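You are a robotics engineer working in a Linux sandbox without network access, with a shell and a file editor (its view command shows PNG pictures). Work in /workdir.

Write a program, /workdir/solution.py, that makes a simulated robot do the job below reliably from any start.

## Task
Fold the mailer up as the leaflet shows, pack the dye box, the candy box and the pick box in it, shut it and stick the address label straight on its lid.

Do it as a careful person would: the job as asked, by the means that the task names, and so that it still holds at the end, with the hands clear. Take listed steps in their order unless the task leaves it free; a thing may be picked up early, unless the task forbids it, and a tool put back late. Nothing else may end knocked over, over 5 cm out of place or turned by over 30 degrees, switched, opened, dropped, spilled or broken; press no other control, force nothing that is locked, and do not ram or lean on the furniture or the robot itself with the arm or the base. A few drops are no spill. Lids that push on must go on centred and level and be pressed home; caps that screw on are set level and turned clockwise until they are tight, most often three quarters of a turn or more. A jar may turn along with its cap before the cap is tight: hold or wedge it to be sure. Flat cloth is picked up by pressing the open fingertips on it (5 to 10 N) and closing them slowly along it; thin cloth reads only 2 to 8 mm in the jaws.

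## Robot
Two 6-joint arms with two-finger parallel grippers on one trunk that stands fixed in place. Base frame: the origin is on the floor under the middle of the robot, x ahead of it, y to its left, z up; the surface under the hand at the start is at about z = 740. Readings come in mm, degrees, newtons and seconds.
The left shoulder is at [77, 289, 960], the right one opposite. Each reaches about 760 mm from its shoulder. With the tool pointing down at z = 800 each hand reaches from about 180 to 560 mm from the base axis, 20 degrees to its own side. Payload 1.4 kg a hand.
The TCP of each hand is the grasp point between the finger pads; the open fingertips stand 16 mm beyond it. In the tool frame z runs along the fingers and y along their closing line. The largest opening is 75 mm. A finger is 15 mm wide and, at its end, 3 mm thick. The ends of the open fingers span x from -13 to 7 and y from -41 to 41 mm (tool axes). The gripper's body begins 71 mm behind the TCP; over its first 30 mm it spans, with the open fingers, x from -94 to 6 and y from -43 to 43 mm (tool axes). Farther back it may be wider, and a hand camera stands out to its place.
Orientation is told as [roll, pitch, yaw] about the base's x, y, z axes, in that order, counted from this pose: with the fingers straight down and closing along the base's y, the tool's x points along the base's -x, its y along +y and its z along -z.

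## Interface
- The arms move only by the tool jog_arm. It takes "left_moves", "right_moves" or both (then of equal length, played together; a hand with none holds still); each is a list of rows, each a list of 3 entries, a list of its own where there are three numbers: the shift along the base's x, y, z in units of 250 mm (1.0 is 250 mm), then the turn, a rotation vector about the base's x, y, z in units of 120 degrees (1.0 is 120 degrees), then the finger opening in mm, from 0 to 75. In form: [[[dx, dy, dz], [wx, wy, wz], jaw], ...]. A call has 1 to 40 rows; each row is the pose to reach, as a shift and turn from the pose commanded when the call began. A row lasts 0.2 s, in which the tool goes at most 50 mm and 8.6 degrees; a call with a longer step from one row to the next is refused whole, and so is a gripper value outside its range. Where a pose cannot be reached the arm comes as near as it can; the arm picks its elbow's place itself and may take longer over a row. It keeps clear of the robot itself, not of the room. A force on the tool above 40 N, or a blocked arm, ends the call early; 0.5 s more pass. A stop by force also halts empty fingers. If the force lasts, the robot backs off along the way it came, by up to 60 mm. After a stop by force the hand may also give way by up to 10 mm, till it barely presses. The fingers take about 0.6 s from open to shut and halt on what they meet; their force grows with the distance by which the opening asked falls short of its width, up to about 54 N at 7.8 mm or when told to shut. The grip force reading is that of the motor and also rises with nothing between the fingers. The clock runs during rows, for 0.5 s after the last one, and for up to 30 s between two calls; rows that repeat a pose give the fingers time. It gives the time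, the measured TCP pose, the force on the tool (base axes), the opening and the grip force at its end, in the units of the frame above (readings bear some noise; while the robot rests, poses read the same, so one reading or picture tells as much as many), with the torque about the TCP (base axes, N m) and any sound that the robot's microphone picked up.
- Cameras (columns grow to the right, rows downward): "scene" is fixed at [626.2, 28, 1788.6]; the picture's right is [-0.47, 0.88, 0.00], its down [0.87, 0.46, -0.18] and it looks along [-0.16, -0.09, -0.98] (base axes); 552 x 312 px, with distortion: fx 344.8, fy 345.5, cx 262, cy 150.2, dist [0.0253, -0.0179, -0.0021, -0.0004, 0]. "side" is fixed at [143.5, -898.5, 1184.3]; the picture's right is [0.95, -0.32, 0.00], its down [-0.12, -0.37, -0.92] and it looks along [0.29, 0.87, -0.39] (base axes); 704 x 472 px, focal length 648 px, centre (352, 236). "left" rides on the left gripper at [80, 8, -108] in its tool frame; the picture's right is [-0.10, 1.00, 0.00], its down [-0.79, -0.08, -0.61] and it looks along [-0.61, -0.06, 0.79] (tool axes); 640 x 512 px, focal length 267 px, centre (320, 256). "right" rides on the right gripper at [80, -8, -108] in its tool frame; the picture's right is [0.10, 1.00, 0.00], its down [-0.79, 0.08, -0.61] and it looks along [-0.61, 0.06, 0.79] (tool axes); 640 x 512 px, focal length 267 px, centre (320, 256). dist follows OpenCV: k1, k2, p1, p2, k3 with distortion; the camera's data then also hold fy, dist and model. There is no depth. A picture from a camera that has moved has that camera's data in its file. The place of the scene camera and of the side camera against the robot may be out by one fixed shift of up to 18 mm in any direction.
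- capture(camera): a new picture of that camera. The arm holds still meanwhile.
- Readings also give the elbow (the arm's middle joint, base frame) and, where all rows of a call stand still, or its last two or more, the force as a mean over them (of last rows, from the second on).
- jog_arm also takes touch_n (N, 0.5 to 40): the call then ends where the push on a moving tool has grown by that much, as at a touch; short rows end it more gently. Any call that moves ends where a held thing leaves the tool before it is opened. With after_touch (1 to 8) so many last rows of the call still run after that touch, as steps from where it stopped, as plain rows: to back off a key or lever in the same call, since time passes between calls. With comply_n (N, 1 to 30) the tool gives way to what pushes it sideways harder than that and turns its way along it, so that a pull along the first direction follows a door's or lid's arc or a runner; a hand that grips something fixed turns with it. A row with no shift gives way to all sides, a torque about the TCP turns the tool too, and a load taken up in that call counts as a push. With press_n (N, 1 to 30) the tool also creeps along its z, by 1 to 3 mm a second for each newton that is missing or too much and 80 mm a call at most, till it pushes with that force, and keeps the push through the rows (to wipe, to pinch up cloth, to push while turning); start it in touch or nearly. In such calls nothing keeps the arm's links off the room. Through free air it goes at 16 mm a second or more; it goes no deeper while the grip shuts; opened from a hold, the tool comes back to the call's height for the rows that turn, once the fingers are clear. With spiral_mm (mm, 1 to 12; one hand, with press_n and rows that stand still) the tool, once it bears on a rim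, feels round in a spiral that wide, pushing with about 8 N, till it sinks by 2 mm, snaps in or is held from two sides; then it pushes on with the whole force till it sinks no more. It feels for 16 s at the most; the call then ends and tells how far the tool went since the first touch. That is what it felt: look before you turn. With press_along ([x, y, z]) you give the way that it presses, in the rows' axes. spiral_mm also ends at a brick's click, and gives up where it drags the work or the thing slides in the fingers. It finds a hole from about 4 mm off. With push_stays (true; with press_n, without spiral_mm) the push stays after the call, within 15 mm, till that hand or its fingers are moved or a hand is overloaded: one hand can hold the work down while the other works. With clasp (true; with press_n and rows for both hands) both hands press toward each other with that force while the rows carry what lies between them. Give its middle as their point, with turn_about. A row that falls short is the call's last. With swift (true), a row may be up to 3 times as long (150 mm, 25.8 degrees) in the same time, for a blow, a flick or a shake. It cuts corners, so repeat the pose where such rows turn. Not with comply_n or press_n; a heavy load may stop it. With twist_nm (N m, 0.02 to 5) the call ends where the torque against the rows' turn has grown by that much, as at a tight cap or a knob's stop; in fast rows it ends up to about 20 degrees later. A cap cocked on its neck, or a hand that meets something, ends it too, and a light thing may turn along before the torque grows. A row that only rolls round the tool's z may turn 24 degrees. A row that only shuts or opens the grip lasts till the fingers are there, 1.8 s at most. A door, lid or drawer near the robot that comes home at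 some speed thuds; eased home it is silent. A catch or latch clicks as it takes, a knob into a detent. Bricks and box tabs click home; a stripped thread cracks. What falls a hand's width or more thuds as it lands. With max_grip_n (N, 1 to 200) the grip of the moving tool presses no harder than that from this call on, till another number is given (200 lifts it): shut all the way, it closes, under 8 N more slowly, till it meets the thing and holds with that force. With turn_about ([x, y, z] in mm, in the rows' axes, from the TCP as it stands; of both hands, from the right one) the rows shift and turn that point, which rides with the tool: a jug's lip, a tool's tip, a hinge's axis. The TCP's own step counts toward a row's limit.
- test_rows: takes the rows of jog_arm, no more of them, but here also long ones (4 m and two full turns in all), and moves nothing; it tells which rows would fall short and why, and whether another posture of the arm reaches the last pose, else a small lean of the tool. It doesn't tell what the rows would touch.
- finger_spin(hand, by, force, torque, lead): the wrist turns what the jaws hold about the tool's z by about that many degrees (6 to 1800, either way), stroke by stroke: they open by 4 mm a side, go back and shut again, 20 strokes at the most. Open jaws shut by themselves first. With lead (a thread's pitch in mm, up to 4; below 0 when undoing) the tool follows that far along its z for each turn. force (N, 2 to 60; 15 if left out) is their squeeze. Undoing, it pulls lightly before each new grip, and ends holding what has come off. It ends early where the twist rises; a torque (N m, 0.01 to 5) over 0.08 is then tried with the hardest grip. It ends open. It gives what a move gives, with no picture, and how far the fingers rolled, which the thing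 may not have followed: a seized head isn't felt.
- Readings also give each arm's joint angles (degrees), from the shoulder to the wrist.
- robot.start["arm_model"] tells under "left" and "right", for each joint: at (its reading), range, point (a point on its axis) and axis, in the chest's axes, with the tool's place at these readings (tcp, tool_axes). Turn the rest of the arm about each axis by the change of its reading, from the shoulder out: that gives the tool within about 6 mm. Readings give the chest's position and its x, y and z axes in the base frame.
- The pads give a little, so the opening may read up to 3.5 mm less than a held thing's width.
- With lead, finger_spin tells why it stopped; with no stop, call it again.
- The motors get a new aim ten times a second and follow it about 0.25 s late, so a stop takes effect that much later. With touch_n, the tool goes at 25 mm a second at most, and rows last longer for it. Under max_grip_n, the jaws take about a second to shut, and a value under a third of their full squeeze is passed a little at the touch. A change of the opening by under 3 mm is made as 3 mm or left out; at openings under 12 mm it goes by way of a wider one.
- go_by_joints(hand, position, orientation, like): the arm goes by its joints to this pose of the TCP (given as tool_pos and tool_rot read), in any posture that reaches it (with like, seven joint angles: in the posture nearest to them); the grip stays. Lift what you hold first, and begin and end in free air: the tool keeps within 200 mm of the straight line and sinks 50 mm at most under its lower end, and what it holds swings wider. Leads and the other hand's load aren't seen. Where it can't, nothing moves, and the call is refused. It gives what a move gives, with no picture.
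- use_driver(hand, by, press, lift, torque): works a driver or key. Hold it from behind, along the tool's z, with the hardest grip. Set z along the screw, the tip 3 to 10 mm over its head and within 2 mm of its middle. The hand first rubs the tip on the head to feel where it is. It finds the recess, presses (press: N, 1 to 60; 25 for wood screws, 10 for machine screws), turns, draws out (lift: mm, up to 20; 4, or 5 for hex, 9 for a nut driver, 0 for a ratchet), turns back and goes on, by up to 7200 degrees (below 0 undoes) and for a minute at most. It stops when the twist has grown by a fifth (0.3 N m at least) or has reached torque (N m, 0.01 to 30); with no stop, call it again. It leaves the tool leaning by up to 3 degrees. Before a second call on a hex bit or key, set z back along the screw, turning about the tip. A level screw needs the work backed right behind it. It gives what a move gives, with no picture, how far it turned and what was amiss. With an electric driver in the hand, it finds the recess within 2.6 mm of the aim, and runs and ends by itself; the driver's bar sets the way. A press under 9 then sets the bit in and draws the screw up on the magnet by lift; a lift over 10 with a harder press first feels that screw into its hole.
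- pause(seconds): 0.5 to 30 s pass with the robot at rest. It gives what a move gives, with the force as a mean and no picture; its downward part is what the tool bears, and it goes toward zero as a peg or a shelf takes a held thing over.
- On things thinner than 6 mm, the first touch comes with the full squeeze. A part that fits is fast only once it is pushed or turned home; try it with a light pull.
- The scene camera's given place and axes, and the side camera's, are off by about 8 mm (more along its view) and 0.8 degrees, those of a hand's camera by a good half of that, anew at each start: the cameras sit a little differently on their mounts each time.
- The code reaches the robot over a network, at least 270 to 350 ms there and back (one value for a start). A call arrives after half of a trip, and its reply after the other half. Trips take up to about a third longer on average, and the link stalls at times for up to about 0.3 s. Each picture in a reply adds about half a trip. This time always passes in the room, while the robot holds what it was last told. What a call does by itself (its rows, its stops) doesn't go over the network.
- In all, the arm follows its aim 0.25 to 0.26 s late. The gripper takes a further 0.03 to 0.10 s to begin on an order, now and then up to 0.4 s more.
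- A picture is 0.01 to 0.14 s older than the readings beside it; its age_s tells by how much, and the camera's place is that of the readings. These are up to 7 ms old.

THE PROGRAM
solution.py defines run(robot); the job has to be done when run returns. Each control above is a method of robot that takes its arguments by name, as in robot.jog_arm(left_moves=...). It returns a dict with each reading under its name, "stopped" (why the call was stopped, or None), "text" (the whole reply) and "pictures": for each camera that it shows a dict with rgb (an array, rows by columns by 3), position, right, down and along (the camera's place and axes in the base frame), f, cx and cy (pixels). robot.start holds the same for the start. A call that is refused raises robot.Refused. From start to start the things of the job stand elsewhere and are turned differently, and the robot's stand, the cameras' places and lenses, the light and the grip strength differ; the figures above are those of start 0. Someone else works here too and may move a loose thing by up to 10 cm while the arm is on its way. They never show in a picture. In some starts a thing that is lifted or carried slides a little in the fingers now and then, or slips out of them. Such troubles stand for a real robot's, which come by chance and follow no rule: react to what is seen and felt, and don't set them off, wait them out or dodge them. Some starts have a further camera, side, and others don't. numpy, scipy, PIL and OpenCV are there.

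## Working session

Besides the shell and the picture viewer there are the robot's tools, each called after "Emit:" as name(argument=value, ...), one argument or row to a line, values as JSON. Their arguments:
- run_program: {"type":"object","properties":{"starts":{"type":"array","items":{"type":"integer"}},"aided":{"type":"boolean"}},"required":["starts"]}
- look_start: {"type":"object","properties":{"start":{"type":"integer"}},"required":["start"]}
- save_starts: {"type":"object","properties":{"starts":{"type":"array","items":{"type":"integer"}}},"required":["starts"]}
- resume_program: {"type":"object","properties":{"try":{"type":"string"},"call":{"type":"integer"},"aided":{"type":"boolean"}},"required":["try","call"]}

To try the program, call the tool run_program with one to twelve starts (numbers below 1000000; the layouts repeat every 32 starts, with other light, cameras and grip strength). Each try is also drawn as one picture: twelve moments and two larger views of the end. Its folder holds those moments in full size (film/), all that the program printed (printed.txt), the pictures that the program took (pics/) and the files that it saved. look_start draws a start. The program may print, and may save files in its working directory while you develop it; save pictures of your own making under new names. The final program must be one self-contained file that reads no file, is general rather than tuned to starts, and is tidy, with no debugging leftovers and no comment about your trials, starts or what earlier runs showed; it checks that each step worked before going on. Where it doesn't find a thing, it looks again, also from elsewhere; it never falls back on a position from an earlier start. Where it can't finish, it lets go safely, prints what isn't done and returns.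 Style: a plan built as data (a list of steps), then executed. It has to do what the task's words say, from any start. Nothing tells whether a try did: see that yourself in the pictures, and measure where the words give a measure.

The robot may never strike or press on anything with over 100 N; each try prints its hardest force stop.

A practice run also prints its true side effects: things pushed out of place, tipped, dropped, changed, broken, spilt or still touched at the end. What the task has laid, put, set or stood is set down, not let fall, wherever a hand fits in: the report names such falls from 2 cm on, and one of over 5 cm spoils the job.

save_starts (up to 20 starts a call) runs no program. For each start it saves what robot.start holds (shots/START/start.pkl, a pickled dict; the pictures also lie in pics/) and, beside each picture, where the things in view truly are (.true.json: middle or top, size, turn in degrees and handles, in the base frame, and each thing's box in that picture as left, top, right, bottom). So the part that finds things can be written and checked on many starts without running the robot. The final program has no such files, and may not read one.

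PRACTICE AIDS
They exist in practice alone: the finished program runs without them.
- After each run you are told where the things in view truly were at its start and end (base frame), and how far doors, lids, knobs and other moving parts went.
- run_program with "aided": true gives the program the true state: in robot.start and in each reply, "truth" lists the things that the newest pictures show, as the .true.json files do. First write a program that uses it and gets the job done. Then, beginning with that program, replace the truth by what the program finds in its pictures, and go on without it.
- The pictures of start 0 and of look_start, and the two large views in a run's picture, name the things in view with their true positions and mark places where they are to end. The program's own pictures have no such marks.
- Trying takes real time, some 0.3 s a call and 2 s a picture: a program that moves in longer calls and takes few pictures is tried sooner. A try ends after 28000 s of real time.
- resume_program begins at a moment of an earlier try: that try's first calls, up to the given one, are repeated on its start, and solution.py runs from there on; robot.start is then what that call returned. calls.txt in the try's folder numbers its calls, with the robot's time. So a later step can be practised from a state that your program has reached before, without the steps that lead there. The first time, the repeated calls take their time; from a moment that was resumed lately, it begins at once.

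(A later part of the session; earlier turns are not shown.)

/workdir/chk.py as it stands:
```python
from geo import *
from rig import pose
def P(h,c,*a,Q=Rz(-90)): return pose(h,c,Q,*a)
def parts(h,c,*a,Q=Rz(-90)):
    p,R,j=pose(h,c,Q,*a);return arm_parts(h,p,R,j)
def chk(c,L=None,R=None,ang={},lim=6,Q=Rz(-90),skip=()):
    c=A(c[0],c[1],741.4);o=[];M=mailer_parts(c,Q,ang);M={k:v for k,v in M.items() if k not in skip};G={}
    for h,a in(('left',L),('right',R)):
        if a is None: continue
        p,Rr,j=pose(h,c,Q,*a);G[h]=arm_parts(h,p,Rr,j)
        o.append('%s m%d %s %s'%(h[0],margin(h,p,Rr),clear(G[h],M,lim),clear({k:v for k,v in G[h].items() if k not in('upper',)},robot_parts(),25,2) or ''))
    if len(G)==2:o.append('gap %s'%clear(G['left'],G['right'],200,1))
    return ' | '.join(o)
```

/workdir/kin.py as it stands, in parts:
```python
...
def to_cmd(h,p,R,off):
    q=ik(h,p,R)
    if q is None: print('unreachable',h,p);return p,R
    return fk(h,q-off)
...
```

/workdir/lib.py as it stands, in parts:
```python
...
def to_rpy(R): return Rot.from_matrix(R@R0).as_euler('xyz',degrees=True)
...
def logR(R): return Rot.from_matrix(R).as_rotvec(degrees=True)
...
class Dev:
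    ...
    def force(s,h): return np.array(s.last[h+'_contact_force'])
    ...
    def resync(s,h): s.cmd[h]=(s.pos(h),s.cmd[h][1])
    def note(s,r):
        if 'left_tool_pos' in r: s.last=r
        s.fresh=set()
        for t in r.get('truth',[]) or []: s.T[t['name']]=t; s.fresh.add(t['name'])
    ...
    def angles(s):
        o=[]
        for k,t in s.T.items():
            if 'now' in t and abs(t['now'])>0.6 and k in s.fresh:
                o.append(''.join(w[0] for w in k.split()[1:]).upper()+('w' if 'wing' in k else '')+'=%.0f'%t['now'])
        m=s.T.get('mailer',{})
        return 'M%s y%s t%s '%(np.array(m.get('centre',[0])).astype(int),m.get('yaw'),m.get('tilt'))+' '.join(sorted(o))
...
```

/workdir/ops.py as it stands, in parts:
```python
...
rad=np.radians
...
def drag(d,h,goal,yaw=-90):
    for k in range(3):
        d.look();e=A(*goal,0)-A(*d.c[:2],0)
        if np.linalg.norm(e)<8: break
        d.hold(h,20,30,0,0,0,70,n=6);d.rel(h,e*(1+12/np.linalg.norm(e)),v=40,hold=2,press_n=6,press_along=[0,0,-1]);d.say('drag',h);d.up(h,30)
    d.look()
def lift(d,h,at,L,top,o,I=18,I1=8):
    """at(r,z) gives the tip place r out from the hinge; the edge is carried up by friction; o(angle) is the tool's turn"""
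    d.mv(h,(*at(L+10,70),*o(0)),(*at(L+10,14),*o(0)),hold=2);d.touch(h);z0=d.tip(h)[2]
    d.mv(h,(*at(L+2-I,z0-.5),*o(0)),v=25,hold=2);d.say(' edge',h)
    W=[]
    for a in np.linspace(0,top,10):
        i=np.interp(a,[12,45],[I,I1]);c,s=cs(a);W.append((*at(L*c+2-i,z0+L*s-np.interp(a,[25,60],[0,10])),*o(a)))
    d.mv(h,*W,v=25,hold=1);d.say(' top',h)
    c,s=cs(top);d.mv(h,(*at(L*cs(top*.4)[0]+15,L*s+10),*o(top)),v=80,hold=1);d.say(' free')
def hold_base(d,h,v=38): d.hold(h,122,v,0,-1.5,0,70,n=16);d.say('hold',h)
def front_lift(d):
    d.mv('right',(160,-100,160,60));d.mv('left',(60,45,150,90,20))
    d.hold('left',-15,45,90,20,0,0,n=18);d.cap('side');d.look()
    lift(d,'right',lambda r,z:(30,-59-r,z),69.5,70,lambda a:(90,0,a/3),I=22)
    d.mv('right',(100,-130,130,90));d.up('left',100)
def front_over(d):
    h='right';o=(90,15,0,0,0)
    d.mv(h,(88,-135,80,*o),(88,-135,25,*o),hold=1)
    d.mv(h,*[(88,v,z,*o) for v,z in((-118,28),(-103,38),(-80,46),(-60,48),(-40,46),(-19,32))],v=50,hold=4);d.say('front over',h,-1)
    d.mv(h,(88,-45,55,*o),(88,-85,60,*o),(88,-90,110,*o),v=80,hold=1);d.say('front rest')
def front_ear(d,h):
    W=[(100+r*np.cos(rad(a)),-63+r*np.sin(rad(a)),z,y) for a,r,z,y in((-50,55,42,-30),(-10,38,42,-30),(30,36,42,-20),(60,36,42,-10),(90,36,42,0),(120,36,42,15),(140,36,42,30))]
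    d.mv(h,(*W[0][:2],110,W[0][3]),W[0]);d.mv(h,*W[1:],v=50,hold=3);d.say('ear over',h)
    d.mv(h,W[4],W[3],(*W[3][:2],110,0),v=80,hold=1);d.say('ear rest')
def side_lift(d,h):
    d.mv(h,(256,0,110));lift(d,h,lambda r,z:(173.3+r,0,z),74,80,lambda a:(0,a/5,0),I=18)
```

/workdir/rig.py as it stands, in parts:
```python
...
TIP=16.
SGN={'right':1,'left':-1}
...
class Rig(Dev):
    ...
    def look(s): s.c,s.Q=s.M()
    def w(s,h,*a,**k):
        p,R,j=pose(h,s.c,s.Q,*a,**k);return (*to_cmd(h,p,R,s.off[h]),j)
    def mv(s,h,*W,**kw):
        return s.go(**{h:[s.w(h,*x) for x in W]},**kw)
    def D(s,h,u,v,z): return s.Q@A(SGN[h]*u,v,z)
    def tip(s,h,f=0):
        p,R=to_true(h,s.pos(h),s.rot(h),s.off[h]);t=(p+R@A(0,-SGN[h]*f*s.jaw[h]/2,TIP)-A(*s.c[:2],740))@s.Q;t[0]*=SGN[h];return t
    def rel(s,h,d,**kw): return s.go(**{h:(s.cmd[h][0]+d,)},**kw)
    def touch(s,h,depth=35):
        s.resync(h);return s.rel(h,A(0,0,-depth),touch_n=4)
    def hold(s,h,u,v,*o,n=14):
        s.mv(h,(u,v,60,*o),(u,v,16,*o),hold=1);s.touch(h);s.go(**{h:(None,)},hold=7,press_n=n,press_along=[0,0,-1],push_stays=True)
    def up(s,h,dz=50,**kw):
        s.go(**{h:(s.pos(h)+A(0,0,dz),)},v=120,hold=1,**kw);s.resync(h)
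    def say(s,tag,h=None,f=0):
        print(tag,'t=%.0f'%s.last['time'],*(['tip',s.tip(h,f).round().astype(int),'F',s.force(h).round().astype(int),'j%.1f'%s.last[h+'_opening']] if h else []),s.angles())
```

Emit:
run_program(
  starts=[28],
  aided=true,
)

```text
start 28: the program ran to its end; ended at 72 s after 32 calls; force stops 0; side effects: pk box is still touched; pk box left side is still touched; picture: runs/033_start28/film.png
truly, at the start (base frame, mm): mailer middle [398.0, -48.0, 741.0], turned -91.0 degrees; dye box middle [297.0, 176.0, 748.0], turned -103.0 degrees; mailer inside top [402.0, -48.0, 743.0], turned -91.0 degrees; candy box middle [419.0, 259.0, 748.0], turned -114.0 degrees; pick box middle [312.0, -389.0, 748.0], turned 175.0 degrees; address label middle [557.0, -285.0, 815.0], turned -121.0 degrees; mailer left front ear middle [308.0, 79.0, 741.0], turned to -0.0 degrees (shut 90.0, open 0.0); mailer right front ear middle [303.0, -173.0, 741.0], turned to -0.0 degrees (shut 90.0, open 0.0); mailer right outer wall middle [396.0, -187.0, 741.0], turned to -0.0 degrees (shut 90.0, open 0.0); mailer right wall top middle [395.0, -225.0, 741.0], turned to 0.0 degrees (shut 90.0, open 0.0); mailer left wall top middle [401.0, 128.0, 741.0], turned to 0.0 degrees (shut 90.0, open 0.0); mailer left outer wall middle [400.0, 90.0, 741.0], turned to -0.0 degrees (shut 90.0, open 0.0); mailer right inner wall middle [395.0, -263.0, 741.0], turned to 0.0 degrees (shut 90.0, open 0.0); mailer left inner wall middle [402.0, 166.0, 741.0], turned to 0.0 degrees (shut 90.0, open 0.0); mailer right back ear middle [489.0, -176.0, 741.0], turned to 0.0 degrees (shut 90.0, open 0.0); mailer front wall middle [304.0, -47.0, 741.0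], turned to 0.0 degrees (shut 90.0, open 0.0)
truly, at the end (base frame, mm): mailer middle [398.0, -48.0, 741.0], turned -91.0 degrees; dye box middle [297.0, 176.0, 748.0], turned -103.0 degrees; mailer inside top [402.0, -49.0, 743.0], turned -91.0 degrees; candy box middle [419.0, 259.0, 748.0], turned -114.0 degrees; pick box middle [312.0, -389.0, 748.0], turned 175.0 degrees; address label middle [557.0, -285.0, 815.0], turned -121.0 degrees; mailer left outer wall middle [400.0, 90.0, 741.0], turned to -0.0 degrees (shut 90.0, open 0.0); mailer left back ear middle [493.0, 76.0, 742.0], turned to 0.0 degrees (shut 90.0, open 0.0); mailer left wall top middle [401.0, 128.0, 741.0], turned to 0.1 degrees (shut 90.0, open 0.0); mailer left inner wall middle [402.0, 166.0, 742.0], turned to -0.0 degrees (shut 90.0, open 0.0); mailer right inner wall middle [395.0, -263.0, 742.0], turned to -0.0 degrees (shut 90.0, open 0.0); mailer right wall top middle [395.0, -225.0, 742.0], turned to -0.0 degrees (shut 90.0, open 0.0); mailer left front ear middle [308.0, 79.0, 742.0], turned to 0.0 degrees (shut 90.0, open 0.0); mailer back wall middle [492.0, -50.0, 741.0], turned to 0.0 degrees (shut 90.0, open 0.0); mailer right outer wall middle [396.0, -187.0, 742.0], turned to -0.0 degrees (shut 90.0, open 0.0); mailer left lid wing middle [587.0, 67.0, 741.0], turned to 0.0 degrees (shut 90.0, open 0.0)
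truly, parts that move: mailer left front ear turns from 90 (shut) to 0 (open) degrees: -0 at the start, -0 to -0 on the way, 0 at the end; mailer right front ear turns from 90 (shut) to 0 (open) degrees: -0 at the start, -0 to -0 on the way, -0 at the end; mailer right outer wall turns from 90 (shut) to 0 (open) degrees: -0 at the start, -0 to -0 on the way, -0 at the end; mailer right wall top turns from 90 (shut) to 0 (open) degrees: 0 at the start, 0 to 0 on the way, -0 at the end; mailer left wall top turns from 90 (shut) to 0 (open) degrees: 0 at the start, 0 to 0.1 on the way, 0.1 at the end; mailer left outer wall turns from 90 (shut) to 0 (open) degrees: -0 at the start, -0 to -0 on the way, -0 at the end; mailer right inner wall turns from 90 (shut) to 0 (open) degrees: 0 at the start, 0 to 0 on the way, -0 at the end; mailer left inner wall turns from 90 (shut) to 0 (open) degrees: 0 at the start, 0 to 0 on the way, -0 at the end
   ! None ['right hand out of reach, approached as far as the arm can: row 4 (row 4: the arm would meet the other arm; short by 9.0 mm and 2.0 degrees)']
   ! None ['right hand out of reach, approached as far as the arm can: row 4 (row 4: the arm would meet the other arm; short by 6.0 mm and 1.0 degrees)']
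 edge t=18 tip [  52 -124   58] F [-2 -3  0] j0.0 M[398 -48 741] y-91.0 t0 
   ! None ['right hand out of reach, approached as far as the arm can: row 1 (row 1: the arm would meet the other arm; short by 4.0 mm and 1.0 degrees)']
 top t=19 tip [  52 -124   58] F [-2 -2  1] j0.0 M[398 -48 741] y-91.0 t0 
 free t=20 M[398 -48 741] y-91.0 t0 
hold t=32 tip [120  35  -2] F [ 3  0 17] j70.2 M[398 -48 741] y-91.0 t0 
front over t=40 tip [ 90 -15  32] F [-4 -2  1] j0.0 M[398 -48 741] y-91.0 t0 
front rest t=42 M[398 -48 741] y-91.0 t0 
ear over t=52 tip [ 72 -36  42] F [2 1 1] j0.0 M[398 -48 741] y-91.0 t0 
ear rest t=55 M[398 -48 741] y-91.0 t0 
 edge t=63 tip [234  -3   2] F [ 1 -1 -3] j0.0 M[398 -48 741] y-91.0 t0 
 top t=69 tip [183  -2  65] F [ 3 -1 -1] j0.0 M[398 -48 741] y-91.0 t0 
 free t=71 M[398 -48 741] y-91.0 t0
```

```bash
cd /workdir; head -5 runs/033_start28/printed.txt | cut -c1-200; python3 - <<'E'
from chk import *
M=pickle.load(open('runs/033_start28/moves.pkl','rb')) if os.path.exists('runs/033_start28/moves.pkl') else None
for R in((30,-138,70,90,0,0,0),(52,-124,58,90,0,0,0),(30,-138,14,90,0,0,0),(30,-128,0,90,0,0,0),(30,-138,70,90,10,0,0)):
    print(chk((398,-48),(-15,42,0,90,20,0,0),R,Q=Rz(-91),skip=('base','front')))
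E
```

```text
   ! None ['right hand out of reach, approached as far as the arm can: row 4 (row 4: the arm would meet the other arm; short by 9.0 mm and 2.0 degrees)']
   ! None ['right hand out of reach, approached as far as the arm can: row 4 (row 4: the arm would meet the other arm; short by 6.0 mm and 1.0 degrees)']
 edge t=18 tip [  52 -124   58] F [-2 -3  0] j0.0 M[398 -48 741] y-91.0 t0 
   ! None ['right hand out of reach, approached as far as the arm can: row 1 (row 1: the arm would meet the other arm; short by 4.0 mm and 1.0 degrees)']
 top t=19 tip [  52 -124   58] F [-2 -2  1] j0.0 M[398 -48 741] y-91.0 t0 
l m37 []  | r m44 []  | gap ['fore/wrist 37']
l m37 []  | r m47 []  | gap ['fore/wrist 45']
l m37 []  | r m56 []  | gap ['fore/wrist 45']
l m37 []  | r m58 []  | gap ['fore/fore 41']
l m37 []  | r m52 []  | gap ['fore/wrist 65']
```

```bash
cd /workdir; python3 - <<'E'
s=open('rig.py').read()
s=s.replace('''    def hold(s,h,u,v,*o,n=14):
        s.mv(h,(u,v,60,*o),(u,v,16,*o),hold=1);s.touch(h);''','''    def land(s,h,u,v,*o,z=0,f=0):
        for dz in(-6,-11):
            s.mv(h,(u,v,z+dz,*o),v=30,hold=1);z0=s.tip(h,f)[2]
            if z0-z-dz>2.5: break
        return z0
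    def wv(s,h,x,y,z,yaw,jaw):
        R=Rz(yaw)@R0;return (*to_cmd(h,A(x,y,740+z+TIP),R,s.off[h]),jaw)
    def hold(s,h,u,v,*o,n=14):
        s.mv(h,(u,v,60,*o),(u,v,14,*o),hold=1);s.mv(h,(u,v,-1,*o),v=30);''')
open('rig.py','w').write(s)
s=open('ops.py').read()
s=s.replace("hold=2);d.touch(h);z0=d.tip(h)[2]","hold=2);z0=d.land(h,*at(L+10,0)[:2],*o(0));d.say(' land',h)\n    d.mv(h,(*at(L+10,z0),*o(0)))")
s=s.replace("(90,0,a/3),I=22","(90,8,a/3),I=22")
s+='''def move_box(d,h,name,to):
    t=d.T[name];x,y,_=t['centre'];mid=-SGN[h]*-45;yaw=(t['yaw']-mid+90)%180-90+mid
    d.go(**{h:[d.wv(h,x,y,80,yaw,74),d.wv(h,x,y,25,yaw,74)]},hold=1);d.go(**{h:d.wv(h,x,y,4,yaw,74)},v=60,hold=1)
    d.go(**{h:(None,None,0)},hold=3,max_grip_n=20);d.say('grip',h)
    d.go(**{h:[d.wv(h,x,y,50,yaw,0),d.wv(h,*to[:2],50,to[2],0)]});d.go(**{h:d.wv(h,*to[:2],3,to[2],0)},v=50,hold=1)
    d.go(**{h:(None,None,74)},hold=2,max_grip_n=200);d.up(h,80);print(d.T[name])
'''
open('ops.py','w').write(s)
E
cat > solution.py <<'E'
import sys; sys.path.insert(0,'/workdir')
from ops import *
def run(robot):
    d=Rig(robot);d.look()
    move_box(d,'left','dye box',(285,265,-90));move_box(d,'left','candy box',(510,270,0))
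    d.mv('left',(150,0,150))
    drag(d,'right',(392,-5));d.cap('side');d.look()
    front_lift(d);hold_base(d,'left');d.cap('side');d.look()
    front_over(d);d.cap('side');d.look()
    front_ear(d,'right');d.cap('side');d.look()
    side_lift(d,'right');d.cap('side')
E
```

```text
(no output)
```

Emit:
run_program(
  starts=[28],
  aided=true,
)

```text
start 28: the program ran to its end; ended at 125 s after 55 calls; force stops 0; side effects: pk box is still touched; pk box left side is still touched; picture: runs/034_start28/film.png
truly, at the start (base frame, mm): mailer middle [398.0, -48.0, 741.0], turned -91.0 degrees; dye box middle [297.0, 176.0, 748.0], turned -103.0 degrees; mailer inside top [402.0, -48.0, 743.0], turned -91.0 degrees; candy box middle [419.0, 259.0, 748.0], turned -114.0 degrees; pick box middle [312.0, -389.0, 748.0], turned 175.0 degrees; address label middle [557.0, -285.0, 815.0], turned -121.0 degrees; mailer left front ear middle [308.0, 79.0, 741.0], turned to -0.0 degrees (shut 90.0, open 0.0); mailer right front ear middle [303.0, -173.0, 741.0], turned to -0.0 degrees (shut 90.0, open 0.0); mailer right outer wall middle [396.0, -187.0, 741.0], turned to -0.0 degrees (shut 90.0, open 0.0); mailer right wall top middle [395.0, -225.0, 741.0], turned to 0.0 degrees (shut 90.0, open 0.0); mailer left wall top middle [401.0, 128.0, 741.0], turned to 0.0 degrees (shut 90.0, open 0.0); mailer left outer wall middle [400.0, 90.0, 741.0], turned to -0.0 degrees (shut 90.0, open 0.0); mailer right inner wall middle [395.0, -263.0, 741.0], turned to 0.0 degrees (shut 90.0, open 0.0); mailer left inner wall middle [402.0, 166.0, 741.0], turned to 0.0 degrees (shut 90.0, open 0.0); mailer right back ear middle [489.0, -176.0,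 741.0], turned to 0.0 degrees (shut 90.0, open 0.0); mailer front wall middle [304.0, -47.0, 741.0], turned to 0.0 degrees (shut 90.0, open 0.0)
truly, at the end (base frame, mm): mailer middle [393.0, -12.0, 741.0], turned -92.0 degrees; dye box middle [282.0, 263.0, 748.0], turned -90.0 degrees; mailer inside top [397.0, -12.0, 743.0], turned -92.0 degrees; candy box middle [509.0, 266.0, 748.0], turned -1.0 degrees; pick box middle [312.0, -389.0, 748.0], turned 175.0 degrees; address label middle [557.0, -285.0, 815.0], turned -121.0 degrees; mailer left outer wall middle [397.0, 126.0, 741.0], turned to -0.0 degrees (shut 90.0, open 0.0); mailer left back ear middle [490.0, 111.0, 742.0], turned to 0.0 degrees (shut 90.0, open 0.0); mailer left wall top middle [399.0, 165.0, 741.0], turned to 0.1 degrees (shut 90.0, open 0.0); mailer left inner wall middle [400.0, 202.0, 742.0], turned to -0.0 degrees (shut 90.0, open 0.0); mailer right inner wall middle [386.0, -227.0, 742.0], turned to -0.0 degrees (shut 90.0, open 0.0); mailer right wall top middle [388.0, -189.0, 742.0], turned to -0.0 degrees (shut 90.0, open 0.0); mailer left front ear middle [304.0, 117.0, 742.0], turned to 0.0 degrees (shut 90.0, open 0.0); mailer back wall middle [487.0, -15.0, 741.0], turned to 0.0 degrees (shut 90.0, open 0.0); mailer left lid wing middle [583.0, 100.0, 741.0], turned to 0.0 degrees (shut 90.0, open 0.0); mailer right outer wall middle [389.0, -151.0, 742.0], turned to -0.0 degrees (shut 90.0, open 0.0)
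truly, parts that move: mailer left front ear turns from 90 (shut) to 0 (open) degrees: -0 at the start, -0 to -0 on the way, 0 at the end; mailer right front ear turns from 90 (shut) to 0 (open) degrees: -0 at the start, -0 to -0 on the way, -0 at the end; mailer right outer wall turns from 90 (shut) to 0 (open) degrees: -0 at the start, -0 to -0 on the way, -0 at the end; mailer right wall top turns from 90 (shut) to 0 (open) degrees: 0 at the start, 0 to 0 on the way, -0 at the end; mailer left wall top turns from 90 (shut) to 0 (open) degrees: 0 at the start, 0 to 0.1 on the way, 0.1 at the end; mailer left outer wall turns from 90 (shut) to 0 (open) degrees: -0 at the start, -0 to -0 on the way, -0 at the end; mailer right inner wall turns from 90 (shut) to 0 (open) degrees: 0 at the start, 0 to 0 on the way, -0 at the end; mailer left inner wall turns from 90 (shut) to 0 (open) degrees: 0 at the start, 0 to 0 on the way, -0 at the end
grip t=9 tip [ 225 -106    5] F [ 1 -1  4] j51.0 M[398 -48 741] y-91.0 t0 
{'name': 'dye box', 'centre': [282.0, 263.0, 748.0], 'size': [85.0, 52.0, 16.0], 'yaw': -90.0, 'tilt': 0, 'foot_top_z': [740.0, 756.0]}
grip t=24 tip [308  14   6] F [0 1 3] j49.3 M[398 -48 741] y-91.0 t0 
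{'name': 'candy box', 'centre': [509.0, 266.0, 748.0], 'size': [80.0, 50.0, 16.0], 'yaw': -1.0, 'tilt': 0, 'foot_top_z': [740.0, 756.0]}
drag t=45 tip [-29  23   2] F [-3 -6  7] j69.6 M[393 -12 741] y-92.0 t0 
 land t=63 tip [  32 -140    2] F [ 0  0 16] j0.0 M[393 -12 741] y-92.0 t0 
 edge t=67 tip [  30 -112    6] F [-2 -1  2] j0.0 M[393 -12 741] y-92.0 t0 
 top t=72 tip [ 30 -81  58] F [ 2  3 -2] j0.0 M[393 -12 741] y-92.0 t0 
 free t=74 M[393 -12 741] y-92.0 t0 
hold t=85 tip [120  36  -2] F [-1  2 18] j69.9 M[393 -12 741] y-92.0 t0 
front over t=92 tip [ 87 -19  37] F [-4 -1  0] j0.0 M[393 -12 741] y-92.0 t0 
front rest t=95 M[393 -12 741] y-92.0 t0 
ear over t=104 tip [ 71 -40  47] F [-2 -1  1] j0.0 M[393 -12 741] y-92.0 t0 
ear rest t=108 M[393 -12 741] y-92.0 t0 
 land t=113 tip [258  -1  -1] F [-1  0  1] j0.0 M[393 -12 741] y-92.0 t0 
 edge t=117 tip [231   0   3] F [-2 -1  1] j0.0 M[393 -12 741] y-92.0 t0 
 top t=123 tip [182  -1  64] F [ 0 -1  0] j0.0 M[393 -12 741] y-92.0 t0 
 free t=125 M[393 -12 741] y-92.0 t0
```

```bash
cd /workdir; python3 - <<'E'
s=open('rig.py').read()
s=s.replace('''    def hold(s,h,u,v,*o,n=14):
        s.mv(h,(u,v,60,*o),(u,v,14,*o),hold=1);s.mv(h,(u,v,-1,*o),v=30);s.go(**{h:(None,)},hold=7,press_n=n,press_along=[0,0,-1],push_stays=True)
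    def up(s,h,dz=50,**kw):
        s.go(**{h:(s.pos(h)+A(0,0,dz),)},v=120,hold=1,**kw);s.resync(h)''','''    def anchor(s,h):
        p,R=s.pos(h),s.rot(h)
        r=s.r.go_by_joints(hand=h,position=p.tolist(),orientation=to_rpy(R).tolist(),like=s.last[h+'_joint angles']);s.note(r);s.cmd[h]=(p,R)
    def hold(s,h,u,v,*o,n=14):
        s.mv(h,(u,v,60,*o),(u,v,14,*o),hold=1);z0=s.land(h,u,v,*o,z=3);s.mv(h,(u,v,z0-n/2,*o),v=30)
    def up(s,h,dz=50,**kw):
        s.go(**{h:(s.cmd[h][0]+A(0,0,dz),)},v=120,hold=1,**kw)''')
open('rig.py','w').write(s)
E
cat > solution.py <<'E'
import sys; sys.path.insert(0,'/workdir')
from ops import *
def run(robot):
    d=Rig(robot);d.look();h='right'
    def test(tag):
        p,R=d.cmd[h];o=[]
        for e in(A(0,0,20),A(0,0,-20),A(20,0,0),A(-20,0,0),A(0,20,0),A(0,-20,0)):
            d.go(right=[(p+e,),(p,)],v=60,hold=2);o.append(np.r_[d.pos(h)-p,logR(d.rot(h)@R.T),d.force(h)])
        print(tag,p);print(np.array(o));print('mean',np.mean(o,0))
    test('start')
    t=d.last['time'];d.anchor(h);print(d.last['time']-t,d.pos(h)-d.cmd[h][0],d.last['text'][:200]);test('anchored')
    d.mv(h,(100,0,40));test('low')
    d.go(right=(d.cmd[h][0]+A(0,0,-50),),touch_n=4);d.up(h,40);test('after touch')
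    d.anchor(h);test('anchored')
E
```

```text
(no output)
```

Emit:
run_program(
  starts=[28],
  aided=true,
)

```text
start 28: the program ran to its end; ended at 69 s after 35 calls; force stops 0; side effects: none; picture: runs/035_start28/film.png
truly, at the start (base frame, mm): mailer middle [398.0, -48.0, 741.0], turned -91.0 degrees; dye box middle [297.0, 176.0, 748.0], turned -103.0 degrees; mailer inside top [402.0, -48.0, 743.0], turned -91.0 degrees; candy box middle [419.0, 259.0, 748.0], turned -114.0 degrees; pick box middle [312.0, -389.0, 748.0], turned 175.0 degrees; address label middle [557.0, -285.0, 815.0], turned -121.0 degrees; mailer left front ear middle [308.0, 79.0, 741.0], turned to -0.0 degrees (shut 90.0, open 0.0); mailer right front ear middle [303.0, -173.0, 741.0], turned to -0.0 degrees (shut 90.0, open 0.0); mailer right outer wall middle [396.0, -187.0, 741.0], turned to -0.0 degrees (shut 90.0, open 0.0); mailer right wall top middle [395.0, -225.0, 741.0], turned to 0.0 degrees (shut 90.0, open 0.0); mailer left wall top middle [401.0, 128.0, 741.0], turned to 0.0 degrees (shut 90.0, open 0.0); mailer left outer wall middle [400.0, 90.0, 741.0], turned to -0.0 degrees (shut 90.0, open 0.0); mailer right inner wall middle [395.0, -263.0, 741.0], turned to 0.0 degrees (shut 90.0, open 0.0); mailer left inner wall middle [402.0, 166.0, 741.0], turned to 0.0 degrees (shut 90.0, open 0.0); mailer right back ear middle [489.0, -176.0, 741.0], turned to 0.0 degrees (shut 90.0, open 0.0); mailer front wall middle [304.0, -47.0, 741.0], turned to 0.0 degrees (shut 90.0, open 0.0)
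truly, at the end (base frame, mm): mailer middle [398.0, -48.0, 742.0], turned -91.0 degrees; dye box middle [297.0, 176.0, 748.0], turned -103.0 degrees; mailer inside top [402.0, -48.0, 743.0], turned -91.0 degrees; candy box middle [419.0, 259.0, 748.0], turned -114.0 degrees; pick box middle [312.0, -389.0, 748.0], turned 175.0 degrees; address label middle [557.0, -285.0, 815.0], turned -121.0 degrees; mailer right outer wall middle [396.0, -187.0, 742.0], turned to 0.0 degrees (shut 90.0, open 0.0); mailer right wall top middle [395.0, -225.0, 742.0], turned to -0.0 degrees (shut 90.0, open 0.0); mailer right back ear middle [489.0, -176.0, 742.0], turned to 0.0 degrees (shut 90.0, open 0.0); mailer right front ear middle [303.0, -173.0, 742.0], turned to 0.0 degrees (shut 90.0, open 0.0); mailer right inner wall middle [395.0, -263.0, 742.0], turned to -0.0 degrees (shut 90.0, open 0.0); mailer back wall middle [492.0, -50.0, 742.0], turned to -0.0 degrees (shut 90.0, open 0.0); mailer front wall middle [304.0, -47.0, 742.0], turned to 0.0 degrees (shut 90.0, open 0.0); mailer right lid wing middle [583.0, -170.0, 741.0], turned to 0.0 degrees (shut 90.0, open 0.0); mailer left front ear middle [308.0, 79.0, 742.0], turned to -0.0 degrees (shut 90.0, open 0.0); mailer lid middle [585.0, -51.0, 741.0], turned to -0.0 degrees (shut 90.0, open 0.0)
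truly, parts that move: mailer left front ear turns from 90 (shut) to 0 (open) degrees: -0 at the start, -0 to -0 on the way, -0 at the end; mailer right front ear turns from 90 (shut) to 0 (open) degrees: -0 at the start, -0 to -0 on the way, 0 at the end; mailer right outer wall turns from 90 (shut) to 0 (open) degrees: -0 at the start, -0 to -0 on the way, 0 at the end; mailer right wall top turns from 90 (shut) to 0 (open) degrees: 0 at the start, 0 to 0 on the way, -0 at the end; mailer left wall top turns from 90 (shut) to 0 (open) degrees: 0 at the start, 0 to 0 on the way, 0 at the end; mailer left outer wall turns from 90 (shut) to 0 (open) degrees: -0 at the start, -0 to -0 on the way, -0 at the end; mailer right inner wall turns from 90 (shut) to 0 (open) degrees: 0 at the start, 0 to 0 on the way, -0 at the end; mailer left inner wall turns from 90 (shut) to 0 (open) degrees: 0 at the start, 0 to 0 on the way, 0 at the end
start [ 346.6 -189.6  955.8]
[[-0.7 -0.8  1.4 -0.1  0.2 -0.1  1.4  0.8  2.3]
 [ 0.4  0.2 -1.3  0.  -0.1 -0.  -0.8 -0.4 -1.5]
 [-1.2  0.  -0.7 -0.2  0.4  0.1  4.7  1.4  1.7]
 [-0.6  1.2  0.1  0.1 -0.3 -0.1 -2.  -0.4  0.8]
 [ 0.2  1.6 -0.4 -0.1  0.1 -0.5  3.5  2.2  1. ]
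 [-1.6 -0.3  0.2 -0.  -0.   0.5 -3.1 -1.2 -1. ]]
mean [-0.6  0.3 -0.1 -0.1  0.  -0.   0.6  0.4  0.5]
1.0 [ 0.  -0.1  0.2] time: 13.1
left_tool_pos: [314.7, 111.6, 955.7]
left_tool_rot: [-0.7, -0.1, -0.5]
left_contact_force: [0.1, -0.1, -0.3]
left_ft_torque: [0.0, -0.01, -0.01]
left_opening: 75.1
left_gripper_force: 0.1
l
anchored [ 345.  -189.9  956. ]
[[-0.7 -0.5  0.5 -0.1  0.1 -0.1  1.3 -0.2  1.5]
 [ 0.7  0.1 -1.5  0.  -0.1  0.  -1.5 -1.4 -1.8]
 [-0.6 -0.8 -0.5 -0.2  0.4  0.   3.4  0.9  0.7]
 [ 0.7  0.9  0.9  0.1 -0.3 -0.2 -4.1 -0.7 -1.6]
 [ 0.1  2.1  0.1 -0.1  0.1 -0.5  2.8  2.7  0.6]
 [-1.1 -1.3 -0.2 -0.1  0.2  0.5 -4.  -1.7 -1.5]]
mean [-0.2  0.1 -0.1 -0.1  0.1 -0.1 -0.3 -0.1 -0.4]
low [ 396.  -144.9  798.6]
[[-0.7 -0.2  1.7  0.2  0.   0.7 -1.9 -1.5  1.2]
 [-1.  -0.4 -1.9  0.2  0.1  0.6  0.6 -1.  -1.2]
 [-1.9 -1.1 -1.7 -0.   0.6  0.4  4.9  2.  -1.7]
 [ 1.   1.5 -0.3  0.3 -0.3 -0.1 -4.6 -1.2  0.5]
 [-2.2  2.4 -1.3  0.   0.6 -0.6  4.1  2.5 -1.2]
 [ 0.   1.1  1.5  0.3 -0.3  0.4 -4.  -2.5  1.3]]
mean [-0.8  0.5 -0.4  0.2  0.1  0.2 -0.1 -0.3 -0.2]
after touch [ 396.  -144.9  799.7]
[[ 0.3  0.3 -1.8  0.2  0.   0.2  0.2 -0.1  1.8]
 [-0.7 -0.3 -5.5  0.2  0.   0.2  0.8  0.3 -2.6]
 [-1.8 -1.2 -5.  -0.   0.5  0.1  4.   1.  -1.4]
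 [ 0.2  1.4 -1.6  0.4 -0.4 -0.1 -3.5 -1.1  0.9]
 [-1.2  1.1 -3.7  0.1  0.4 -0.6  2.1  1.7 -0.3]
 [ 1.6  0.4 -1.5  0.4 -0.4  0.4 -3.9 -1.8  0.3]]
mean [-0.3  0.3 -3.2  0.2  0.   0.  -0.  -0.  -0.2]
anchored [ 397.6 -144.5  798.2]
[[-1.1 -0.7  1.6 -0.   0.1 -0.  -1.8 -1.3  2.6]
 [-0.4 -0.8 -2.2 -0.1  0.1 -0.1  0.2  0.  -2.1]
 [-1.7 -1.5 -1.6 -0.2  0.5 -0.   4.3  1.2 -2.1]
 [ 0.5  1.3 -0.4  0.2 -0.4 -0.1 -3.6 -1.6  0.9]
 [-2.   1.  -1.5 -0.2  0.5 -0.5  3.8  3.5 -1.9]
 [-0.8 -0.6  0.1  0.  -0.2  0.5 -4.1 -2.5  0.6]]
mean [-0.9 -0.2 -0.7 -0.1  0.1 -0.  -0.2 -0.1 -0.3]
```

```bash
cd /workdir; python3 - <<'E'
s=open('ops.py').read()
s=s.replace("d.hold(h,20,30,0,0,0,70,n=6);d.rel(h,e*(1+12/np.linalg.norm(e)),v=40,hold=2,press_n=6,press_along=[0,0,-1])","d.hold(h,20,30,0,0,0,70,n=8);d.rel(h,e*(1+12/np.linalg.norm(e)),v=40,hold=2)")
open('ops.py','w').write(s)
E
cat > solution.py <<'E'
import sys; sys.path.insert(0,'/workdir')
from ops import *
def run(robot):
    d=Rig(robot);d.look();d.anchor('left');d.anchor('right')
    move_box(d,'left','dye box',(285,265,-90));move_box(d,'left','candy box',(510,270,0))
    d.mv('left',(150,0,150))
    drag(d,'right',(392,-5));d.cap('side');d.look()
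    front_lift(d);hold_base(d,'left');d.cap('side');d.look()
    front_over(d);d.cap('side');d.look()
    front_ear(d,'right');d.cap('side');d.look()
    side_lift(d,'right');d.cap('side')
E
```

```text
(no output)
```

Emit:
run_program(
  starts=[28],
  aided=true,
)

```text
start 28: the program ran to its end; ended at 133 s after 63 calls; force stops 0; side effects: pk box is still touched; picture: runs/036_start28/film.png
truly, at the start (base frame, mm): mailer middle [398.0, -48.0, 741.0], turned -91.0 degrees; dye box middle [297.0, 176.0, 748.0], turned -103.0 degrees; mailer inside top [402.0, -48.0, 743.0], turned -91.0 degrees; candy box middle [419.0, 259.0, 748.0], turned -114.0 degrees; pick box middle [312.0, -389.0, 748.0], turned 175.0 degrees; address label middle [557.0, -285.0, 815.0], turned -121.0 degrees; mailer left front ear middle [308.0, 79.0, 741.0], turned to -0.0 degrees (shut 90.0, open 0.0); mailer right front ear middle [303.0, -173.0, 741.0], turned to -0.0 degrees (shut 90.0, open 0.0); mailer right outer wall middle [396.0, -187.0, 741.0], turned to -0.0 degrees (shut 90.0, open 0.0); mailer right wall top middle [395.0, -225.0, 741.0], turned to 0.0 degrees (shut 90.0, open 0.0); mailer left wall top middle [401.0, 128.0, 741.0], turned to 0.0 degrees (shut 90.0, open 0.0); mailer left outer wall middle [400.0, 90.0, 741.0], turned to -0.0 degrees (shut 90.0, open 0.0); mailer right inner wall middle [395.0, -263.0, 741.0], turned to 0.0 degrees (shut 90.0, open 0.0); mailer left inner wall middle [402.0, 166.0, 741.0], turned to 0.0 degrees (shut 90.0, open 0.0); mailer right back ear middle [489.0, -176.0, 741.0], turned to 0.0 degrees (shut 90.0, open 0.0); mailer front wall middle [304.0, -47.0, 741.0], turned to 0.0 degrees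 (shut 90.0, open 0.0)
truly, at the end (base frame, mm): mailer middle [395.0, -5.0, 741.0], turned -91.0 degrees; dye box middle [284.0, 262.0, 748.0], turned -90.0 degrees; mailer inside top [399.0, -6.0, 743.0], turned -91.0 degrees; candy box middle [512.0, 267.0, 748.0], turned -1.0 degrees; pick box middle [312.0, -389.0, 748.0], turned 175.0 degrees; address label middle [557.0, -285.0, 815.0], turned -121.0 degrees; mailer left outer wall middle [398.0, 133.0, 742.0], turned to 0.0 degrees (shut 90.0, open 0.0); mailer left back ear middle [490.0, 118.0, 742.0], turned to 0.0 degrees (shut 90.0, open 0.0); mailer left wall top middle [399.0, 171.0, 742.0], turned to -0.0 degrees (shut 90.0, open 0.0); mailer right inner wall middle [389.0, -213.0, 763.0], turned to 30.7 degrees (shut 90.0, open 0.0); mailer left inner wall middle [400.0, 209.0, 742.0], turned to -0.0 degrees (shut 90.0, open 0.0); mailer right wall top middle [390.0, -182.0, 742.0], turned to 5.9 degrees (shut 90.0, open 0.0); mailer left front ear middle [305.0, 123.0, 742.0], turned to 0.0 degrees (shut 90.0, open 0.0); mailer back wall middle [489.0, -8.0, 741.0], turned to 0.0 degrees (shut 90.0, open 0.0); mailer right outer wall middle [391.0, -144.0, 742.0], turned to -0.0 degrees (shut 90.0, open 0.0); mailer left lid wing middle [584.0, 108.0, 742.0], turned to 0.0 degrees (shut 90.0, open 0.0)
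truly, parts that move: mailer left front ear turns from 90 (shut) to 0 (open) degrees: -0 at the start, -0 to -0 on the way, 0 at the end; mailer right front ear turns from 90 (shut) to 0 (open) degrees: -0 at the start, -0 to -0 on the way, -0 at the end; mailer right outer wall turns from 90 (shut) to 0 (open) degrees: -0 at the start, -0 to 0.3 on the way, -0 at the end; mailer right wall top turns from 90 (shut) to 0 (open) degrees: 0 at the start, 0 to 18.7 on the way, 5.9 at the end; mailer left wall top turns from 90 (shut) to 0 (open) degrees: 0 at the start, 0 to 0 on the way, -0 at the end; mailer left outer wall turns from 90 (shut) to 0 (open) degrees: -0 at the start, -0 to -0 on the way, 0 at the end; mailer right inner wall turns from 90 (shut) to 0 (open) degrees: 0 at the start, 0 to 65.9 on the way, 30.7 at the end; mailer left inner wall turns from 90 (shut) to 0 (open) degrees: 0 at the start, 0 to 0 on the way, -0 at the end
grip t=11 tip [ 224 -106    5] F [0 0 2] j51.0 M[398 -48 741] y-91.0 t0 
{'name': 'dye box', 'centre': [284.0, 262.0, 748.0], 'size': [85.0, 52.0, 16.0], 'yaw': -90.0, 'tilt': 0, 'foot_top_z': [740.0, 756.0]}
grip t=25 tip [309  15   5] F [ 0 -1  2] j49.6 M[398 -48 741] y-91.0 t0 
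{'name': 'candy box', 'centre': [512.0, 267.0, 748.0], 'size': [80.0, 50.0, 16.0], 'yaw': -1.0, 'tilt': 0, 'foot_top_z': [740.0, 756.0]}
drag t=45 tip [-30  23   2] F [-4 -5  7] j69.6 M[394 -15 741] y-92.0 t0 
drag t=53 tip [ 3 26  2] F [-4 -6  7] j69.6 M[392  -5 741] y-92.0 t0 
 land t=70 tip [  33 -139    1] F [ 0  1 20] j0.0 M[392  -4 741] y-92.0 t0 
 edge t=74 tip [  34 -130    2] F [-8 -1  3] j0.0 M[392  -4 741] y-92.0 t0 
 top t=79 tip [ 31 -80  54] F [ 2  2 -2] j0.0 M[395  -6 741] y-91.0 t0 
 free t=80 M[395  -6 741] y-91.0 t0 
hold t=90 tip [120  36  -1] F [ 1  0 10] j69.9 M[395  -6 741] y-91.0 t0 
front over t=98 tip [ 88 -18  34] F [-3 -2  0] j0.0 M[395  -6 741] y-91.0 t0 
front rest t=101 M[395  -6 741] y-91.0 t0 
ear over t=110 tip [ 70 -41  43] F [-2 -2  1] j0.0 M[395  -6 741] y-91.0 t0 
ear rest t=113 M[395  -6 741] y-91.0 t0 
 land t=120 tip [258  -2  -5] F [ 1  1 15] j0.0 M[395  -6 741] y-91.0 t0 
 edge t=124 tip [248  -1  -3] F [-4 -6  2] j0.0 M[395  -6 741] y-91.0 t0 
 top t=130 tip [187  -2  59] F [-1 -2  2] j0.0 M[395  -5 741] y-91.0 t0 RIW=66 RWT=19
 free t=132 M[395  -5 741] y-91.0 t0 RIW=31 RWT=6
```

```bash
cd /workdir; sed -n 24,40p runs/036_start28/calls.txt | tr '\n' ';'; cat > solution.py <<'E'
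import sys; sys.path.insert(0,'/workdir')
from ops import *
def run(robot):
    d=Rig(robot);d.cap('side');d.look();h='right';L=69.5;d.anchor(h)
    at=lambda r,z:(30,-59-r,z)
    for o,I in(((90,8,0,0,0),22),((90,0,0,0,0),22),((90,0,6,0,0),24)):
        d.look();f=o[4];t0=2*(f==0)
        d.mv(h,(*at(L+10,50),*o),(*at(L+10,14),*o),hold=2);z0=d.land(h,*at(L+10,0)[:2],*o);d.mv(h,(*at(L+10,z0),*o))
        d.mv(h,(*at(L+t0-I,z0-.5),*o),v=25,hold=2);print(o,I,'z0 %.1f'%z0)
        for z in(-.5,5,10,14,18,22):
            d.mv(h,(*at(L+t0-I,z0+z),*o),v=25);m=d.T['mailer'];w=d.tip(h,f)
            print('   %d'%z,w,d.force(h).round(),'edge-tip %.1f'%(1.4+L*np.sin(rad(d.T['mailer front wall']['now']))-w[2]+z0),d.angles()[:35])
        d.mv(h,(*at(L+12,z0+22),*o),v=40)
E
```

```text
24 50.2 s jog_arm;25 51.2 s jog_arm;26 53.0 s jog_arm;27 54.5 s jog_arm;28 54.8 s capture;29 57.3 s jog_arm;30 60.5 s jog_arm;31 62.6 s jog_arm;32 64.2 s jog_arm;33 65.2 s jog_arm;34 65.5 s capture;35 68.3 s jog_arm;36 70.1 s jog_arm;37 71.1 s jog_arm;38 73.8 s jog_arm;39 78.6 s jog_arm;40 80.4 s jog_arm;
```

Emit:
resume_program(
  try="036_start28",
  call=34,
  aided=true,
)

```text
start 28: the program ran to its end; ended at 114 s after 35 calls; force stops 0; side effects: pk box is still touched; picture: runs/037_start28/film.png
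truly, at the start (base frame, mm): mailer middle [398.0, -48.0, 741.0], turned -91.0 degrees; dye box middle [297.0, 176.0, 748.0], turned -103.0 degrees; mailer inside top [402.0, -48.0, 743.0], turned -91.0 degrees; candy box middle [419.0, 259.0, 748.0], turned -114.0 degrees; pick box middle [312.0, -389.0, 748.0], turned 175.0 degrees; address label middle [557.0, -285.0, 815.0], turned -121.0 degrees; mailer left front ear middle [308.0, 79.0, 741.0], turned to -0.0 degrees (shut 90.0, open 0.0); mailer right front ear middle [303.0, -173.0, 741.0], turned to -0.0 degrees (shut 90.0, open 0.0); mailer right outer wall middle [396.0, -187.0, 741.0], turned to -0.0 degrees (shut 90.0, open 0.0); mailer right wall top middle [395.0, -225.0, 741.0], turned to 0.0 degrees (shut 90.0, open 0.0); mailer left wall top middle [401.0, 128.0, 741.0], turned to 0.0 degrees (shut 90.0, open 0.0); mailer left outer wall middle [400.0, 90.0, 741.0], turned to -0.0 degrees (shut 90.0, open 0.0); mailer right inner wall middle [395.0, -263.0, 741.0], turned to 0.0 degrees (shut 90.0, open 0.0); mailer left inner wall middle [402.0, 166.0, 741.0], turned to 0.0 degrees (shut 90.0, open 0.0); mailer right back ear middle [489.0, -176.0, 741.0], turned to 0.0 degrees (shut 90.0, open 0.0); mailer front wall middle [304.0, -47.0, 741.0], turned to 0.0 degrees (shut 90.0, open 0.0)
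truly, at the end (base frame, mm): mailer middle [403.0, -8.0, 741.0], turned -90.0 degrees; dye box middle [284.0, 262.0, 748.0], turned -90.0 degrees; mailer inside top [407.0, -8.0, 743.0], turned -90.0 degrees; candy box middle [512.0, 267.0, 748.0], turned -1.0 degrees; pick box middle [312.0, -389.0, 748.0], turned 175.0 degrees; address label middle [557.0, -285.0, 815.0], turned -121.0 degrees; mailer back wall middle [497.0, -8.0, 741.0], turned to 0.0 degrees (shut 90.0, open 0.0); mailer front wall middle [309.0, -8.0, 742.0], turned to 0.0 degrees (shut 90.0, open 0.0); mailer right front ear middle [310.0, -134.0, 742.0], turned to 0.0 degrees (shut 90.0, open 0.0); mailer right back ear middle [495.0, -134.0, 742.0], turned to 0.0 degrees (shut 90.0, open 0.0); mailer right outer wall middle [403.0, -146.0, 742.0], turned to 0.0 degrees (shut 90.0, open 0.0); mailer left back ear middle [495.0, 119.0, 742.0], turned to 0.1 degrees (shut 90.0, open 0.0); mailer lid middle [589.0, -8.0, 742.0], turned to 0.0 degrees (shut 90.0, open 0.0); mailer left outer wall middle [403.0, 131.0, 742.0], turned to 0.0 degrees (shut 90.0, open 0.0); mailer right wall top middle [403.0, -185.0, 742.0], turned to -0.0 degrees (shut 90.0, open 0.0); mailer left front ear middle [310.0, 118.0, 742.0], turned to 0.1 degrees (shut 90.0, open 0.0)
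truly, parts that move: mailer left front ear turns from 90 (shut) to 0 (open) degrees: -0 at the start, -0 to 0.1 on the way, 0.1 at the end; mailer right front ear turns from 90 (shut) to 0 (open) degrees: -0 at the start, -0 to -0 on the way, 0 at the end; mailer right outer wall turns from 90 (shut) to 0 (open) degrees: -0 at the start, -0 to 0.1 on the way, 0 at the end; mailer right wall top turns from 90 (shut) to 0 (open) degrees: 0 at the start, 0 to 0 on the way, -0 at the end; mailer left wall top turns from 90 (shut) to 0 (open) degrees: 0 at the start, 0 to 0 on the way, 0 at the end; mailer left outer wall turns from 90 (shut) to 0 (open) degrees: -0 at the start, -0 to 0.1 on the way, 0 at the end; mailer right inner wall turns from 90 (shut) to 0 (open) degrees: 0 at the start, 0 to 0 on the way, 0 at the end; mailer left inner wall turns from 90 (shut) to 0 (open) degrees: 0 at the start, 0 to 0 on the way, -0 at the end
(90, 8, 0, 0, 0) 22 z0 1.2
   0 [  33.7 -129.4    2.4] [-9. -2.  4.] edge-tip 0.2 M[392  -4 741] y-92.0 t0 
   5 [  34.  -128.5    3.5] [-4.  0. -3.] edge-tip -0.8 M[393  -5 742] y-92.0 t0 
   10 [  35.3 -127.1    7.6] [-3.  2. -3.] edge-tip -0.8 M[394  -5 742] y-92.0 t0 FW=4
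   14 [  35.4 -126.5   11.1] [-4. -0. -4.] edge-tip -1.3 M[394  -5 742] y-92.0 t0 FW=6
   18 [  35.5 -125.6   15.8] [-4.  0. -4.] edge-tip -4.1 M[394  -5 742] y-92.0 t1 BW=1 FW=8
   22 [  35.7 -125.1   19. ] [-3.  1. -4.] edge-tip -6.7 M[394  -5 743] y-92.0 t2 BW=2 FW=8
(90, 0, 0, 0, 0) 22 z0 0.8
   0 [  33.3 -125.8    1.7] [-7. -2.  2.] edge-tip 0.5 M[398  -7 741] y-91.0 t0 
   5 [  32.7 -125.3    3.5] [-4.  0. -3.] edge-tip -0.2 M[398  -7 741] y-91.0 t0 FW=1
   10 [  33.  -124.8    8.6] [-4.  0. -3.] edge-tip -0.8 M[398  -7 742] y-91.0 t0 FW=5
   14 [  33.  -124.4   12. ] [-4. -1. -5.] edge-tip -1.7 M[398  -7 742] y-91.0 t0 FW=7
   18 [  33.3 -123.9   15.8] [-3.  2. -4.] edge-tip -4.2 M[398  -7 743] y-91.0 t1 BW=1 FW=8
   22 [  32.3 -115.4   20.7] [ 0.  1. -2.] edge-tip -18.5 M[398  -7 741] y-91.0 t0 
(90, 0, 6, 0, 0) 24 z0 1.3
   0 [  34.  -125.8    1.9] [-7. -1.  4.] edge-tip 0.8 M[402  -7 741] y-90.0 t0 
   5 [  34.1 -125.     2.9] [-5.  0. -3.] edge-tip -0.2 M[402  -8 741] y-90.0 t0 
   10 [  34.  -124.5    7.2] [-4.  1. -4.] edge-tip -0.3 M[402  -8 741] y-90.0 t0 FW=4
   14 [  34.  -124.1   10.9] [-3. -0. -4.] edge-tip -1.0 M[402  -8 742] y-90.0 t0 FW=6
   18 [  32.  -116.3   17.2] [ 1.  1. -2.] edge-tip -14.5 M[403  -8 741] y-90.0 t0 
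   22 [  28.8 -108.6   21.2] [-0.  1. -2.] edge-tip -18.6 M[403  -8 741] y-90.0 t0
```

```bash
cd /workdir; cat > solution.py <<'E'
import sys; sys.path.insert(0,'/workdir')
from ops import *
def run(robot):
    d=Rig(robot);d.cap('side');d.look();h='right';L=69.5;d.anchor(h);d.anchor('left')
    at=lambda r,z:(24,-59-r,z)
    for o,I,C in(((90,5,3,0,0),34,12),((90,5,3,0,0),42,20),((90,5,14,45,-1),34,12),((90,5,14,45,-1),26,6)):
        d.look();f=o[4];t0=2*(f==0);H=(90,20,0,0)
        d.hold('left',-22,36,*H,n=22);d.look();pl=d.cmd['left'][0];pr=d.force('left')
        d.mv(h,(*at(L+10,50),*o),(*at(L+10,14),*o),hold=2);z0=d.land(h,*at(L+10,0)[:2],*o,f=f);d.mv(h,(*at(L+10,z0),*o))
        d.mv(h,(*at(L+t0-12,z0-.5),*o),v=25,hold=1);print(o,I,'z0 %.1f'%z0,pr)
        d.go(right=d.w(h,*at(L+t0-I,z0-.5),*o),left=(pl+d.D(h,0,-C,0),),v=25,hold=1)
        for z in(-.5,8,14,20):
            d.mv(h,(*at(L+t0-I,z0+z),*o),v=25);m=d.T['mailer'];w=d.tip(h,f)
            print('   %d'%z,w,d.force(h).round(),d.force('left').round(),'edge-tip %.1f'%(1.4+L*np.sin(rad(d.T['mailer front wall']['now']))-w[2]+z0),d.angles()[:35])
        d.go(right=d.w(h,*at(L+12,z0+20),*o),left=(pl,),v=40);d.up('left',30)
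E
```

```text
(no output)
```

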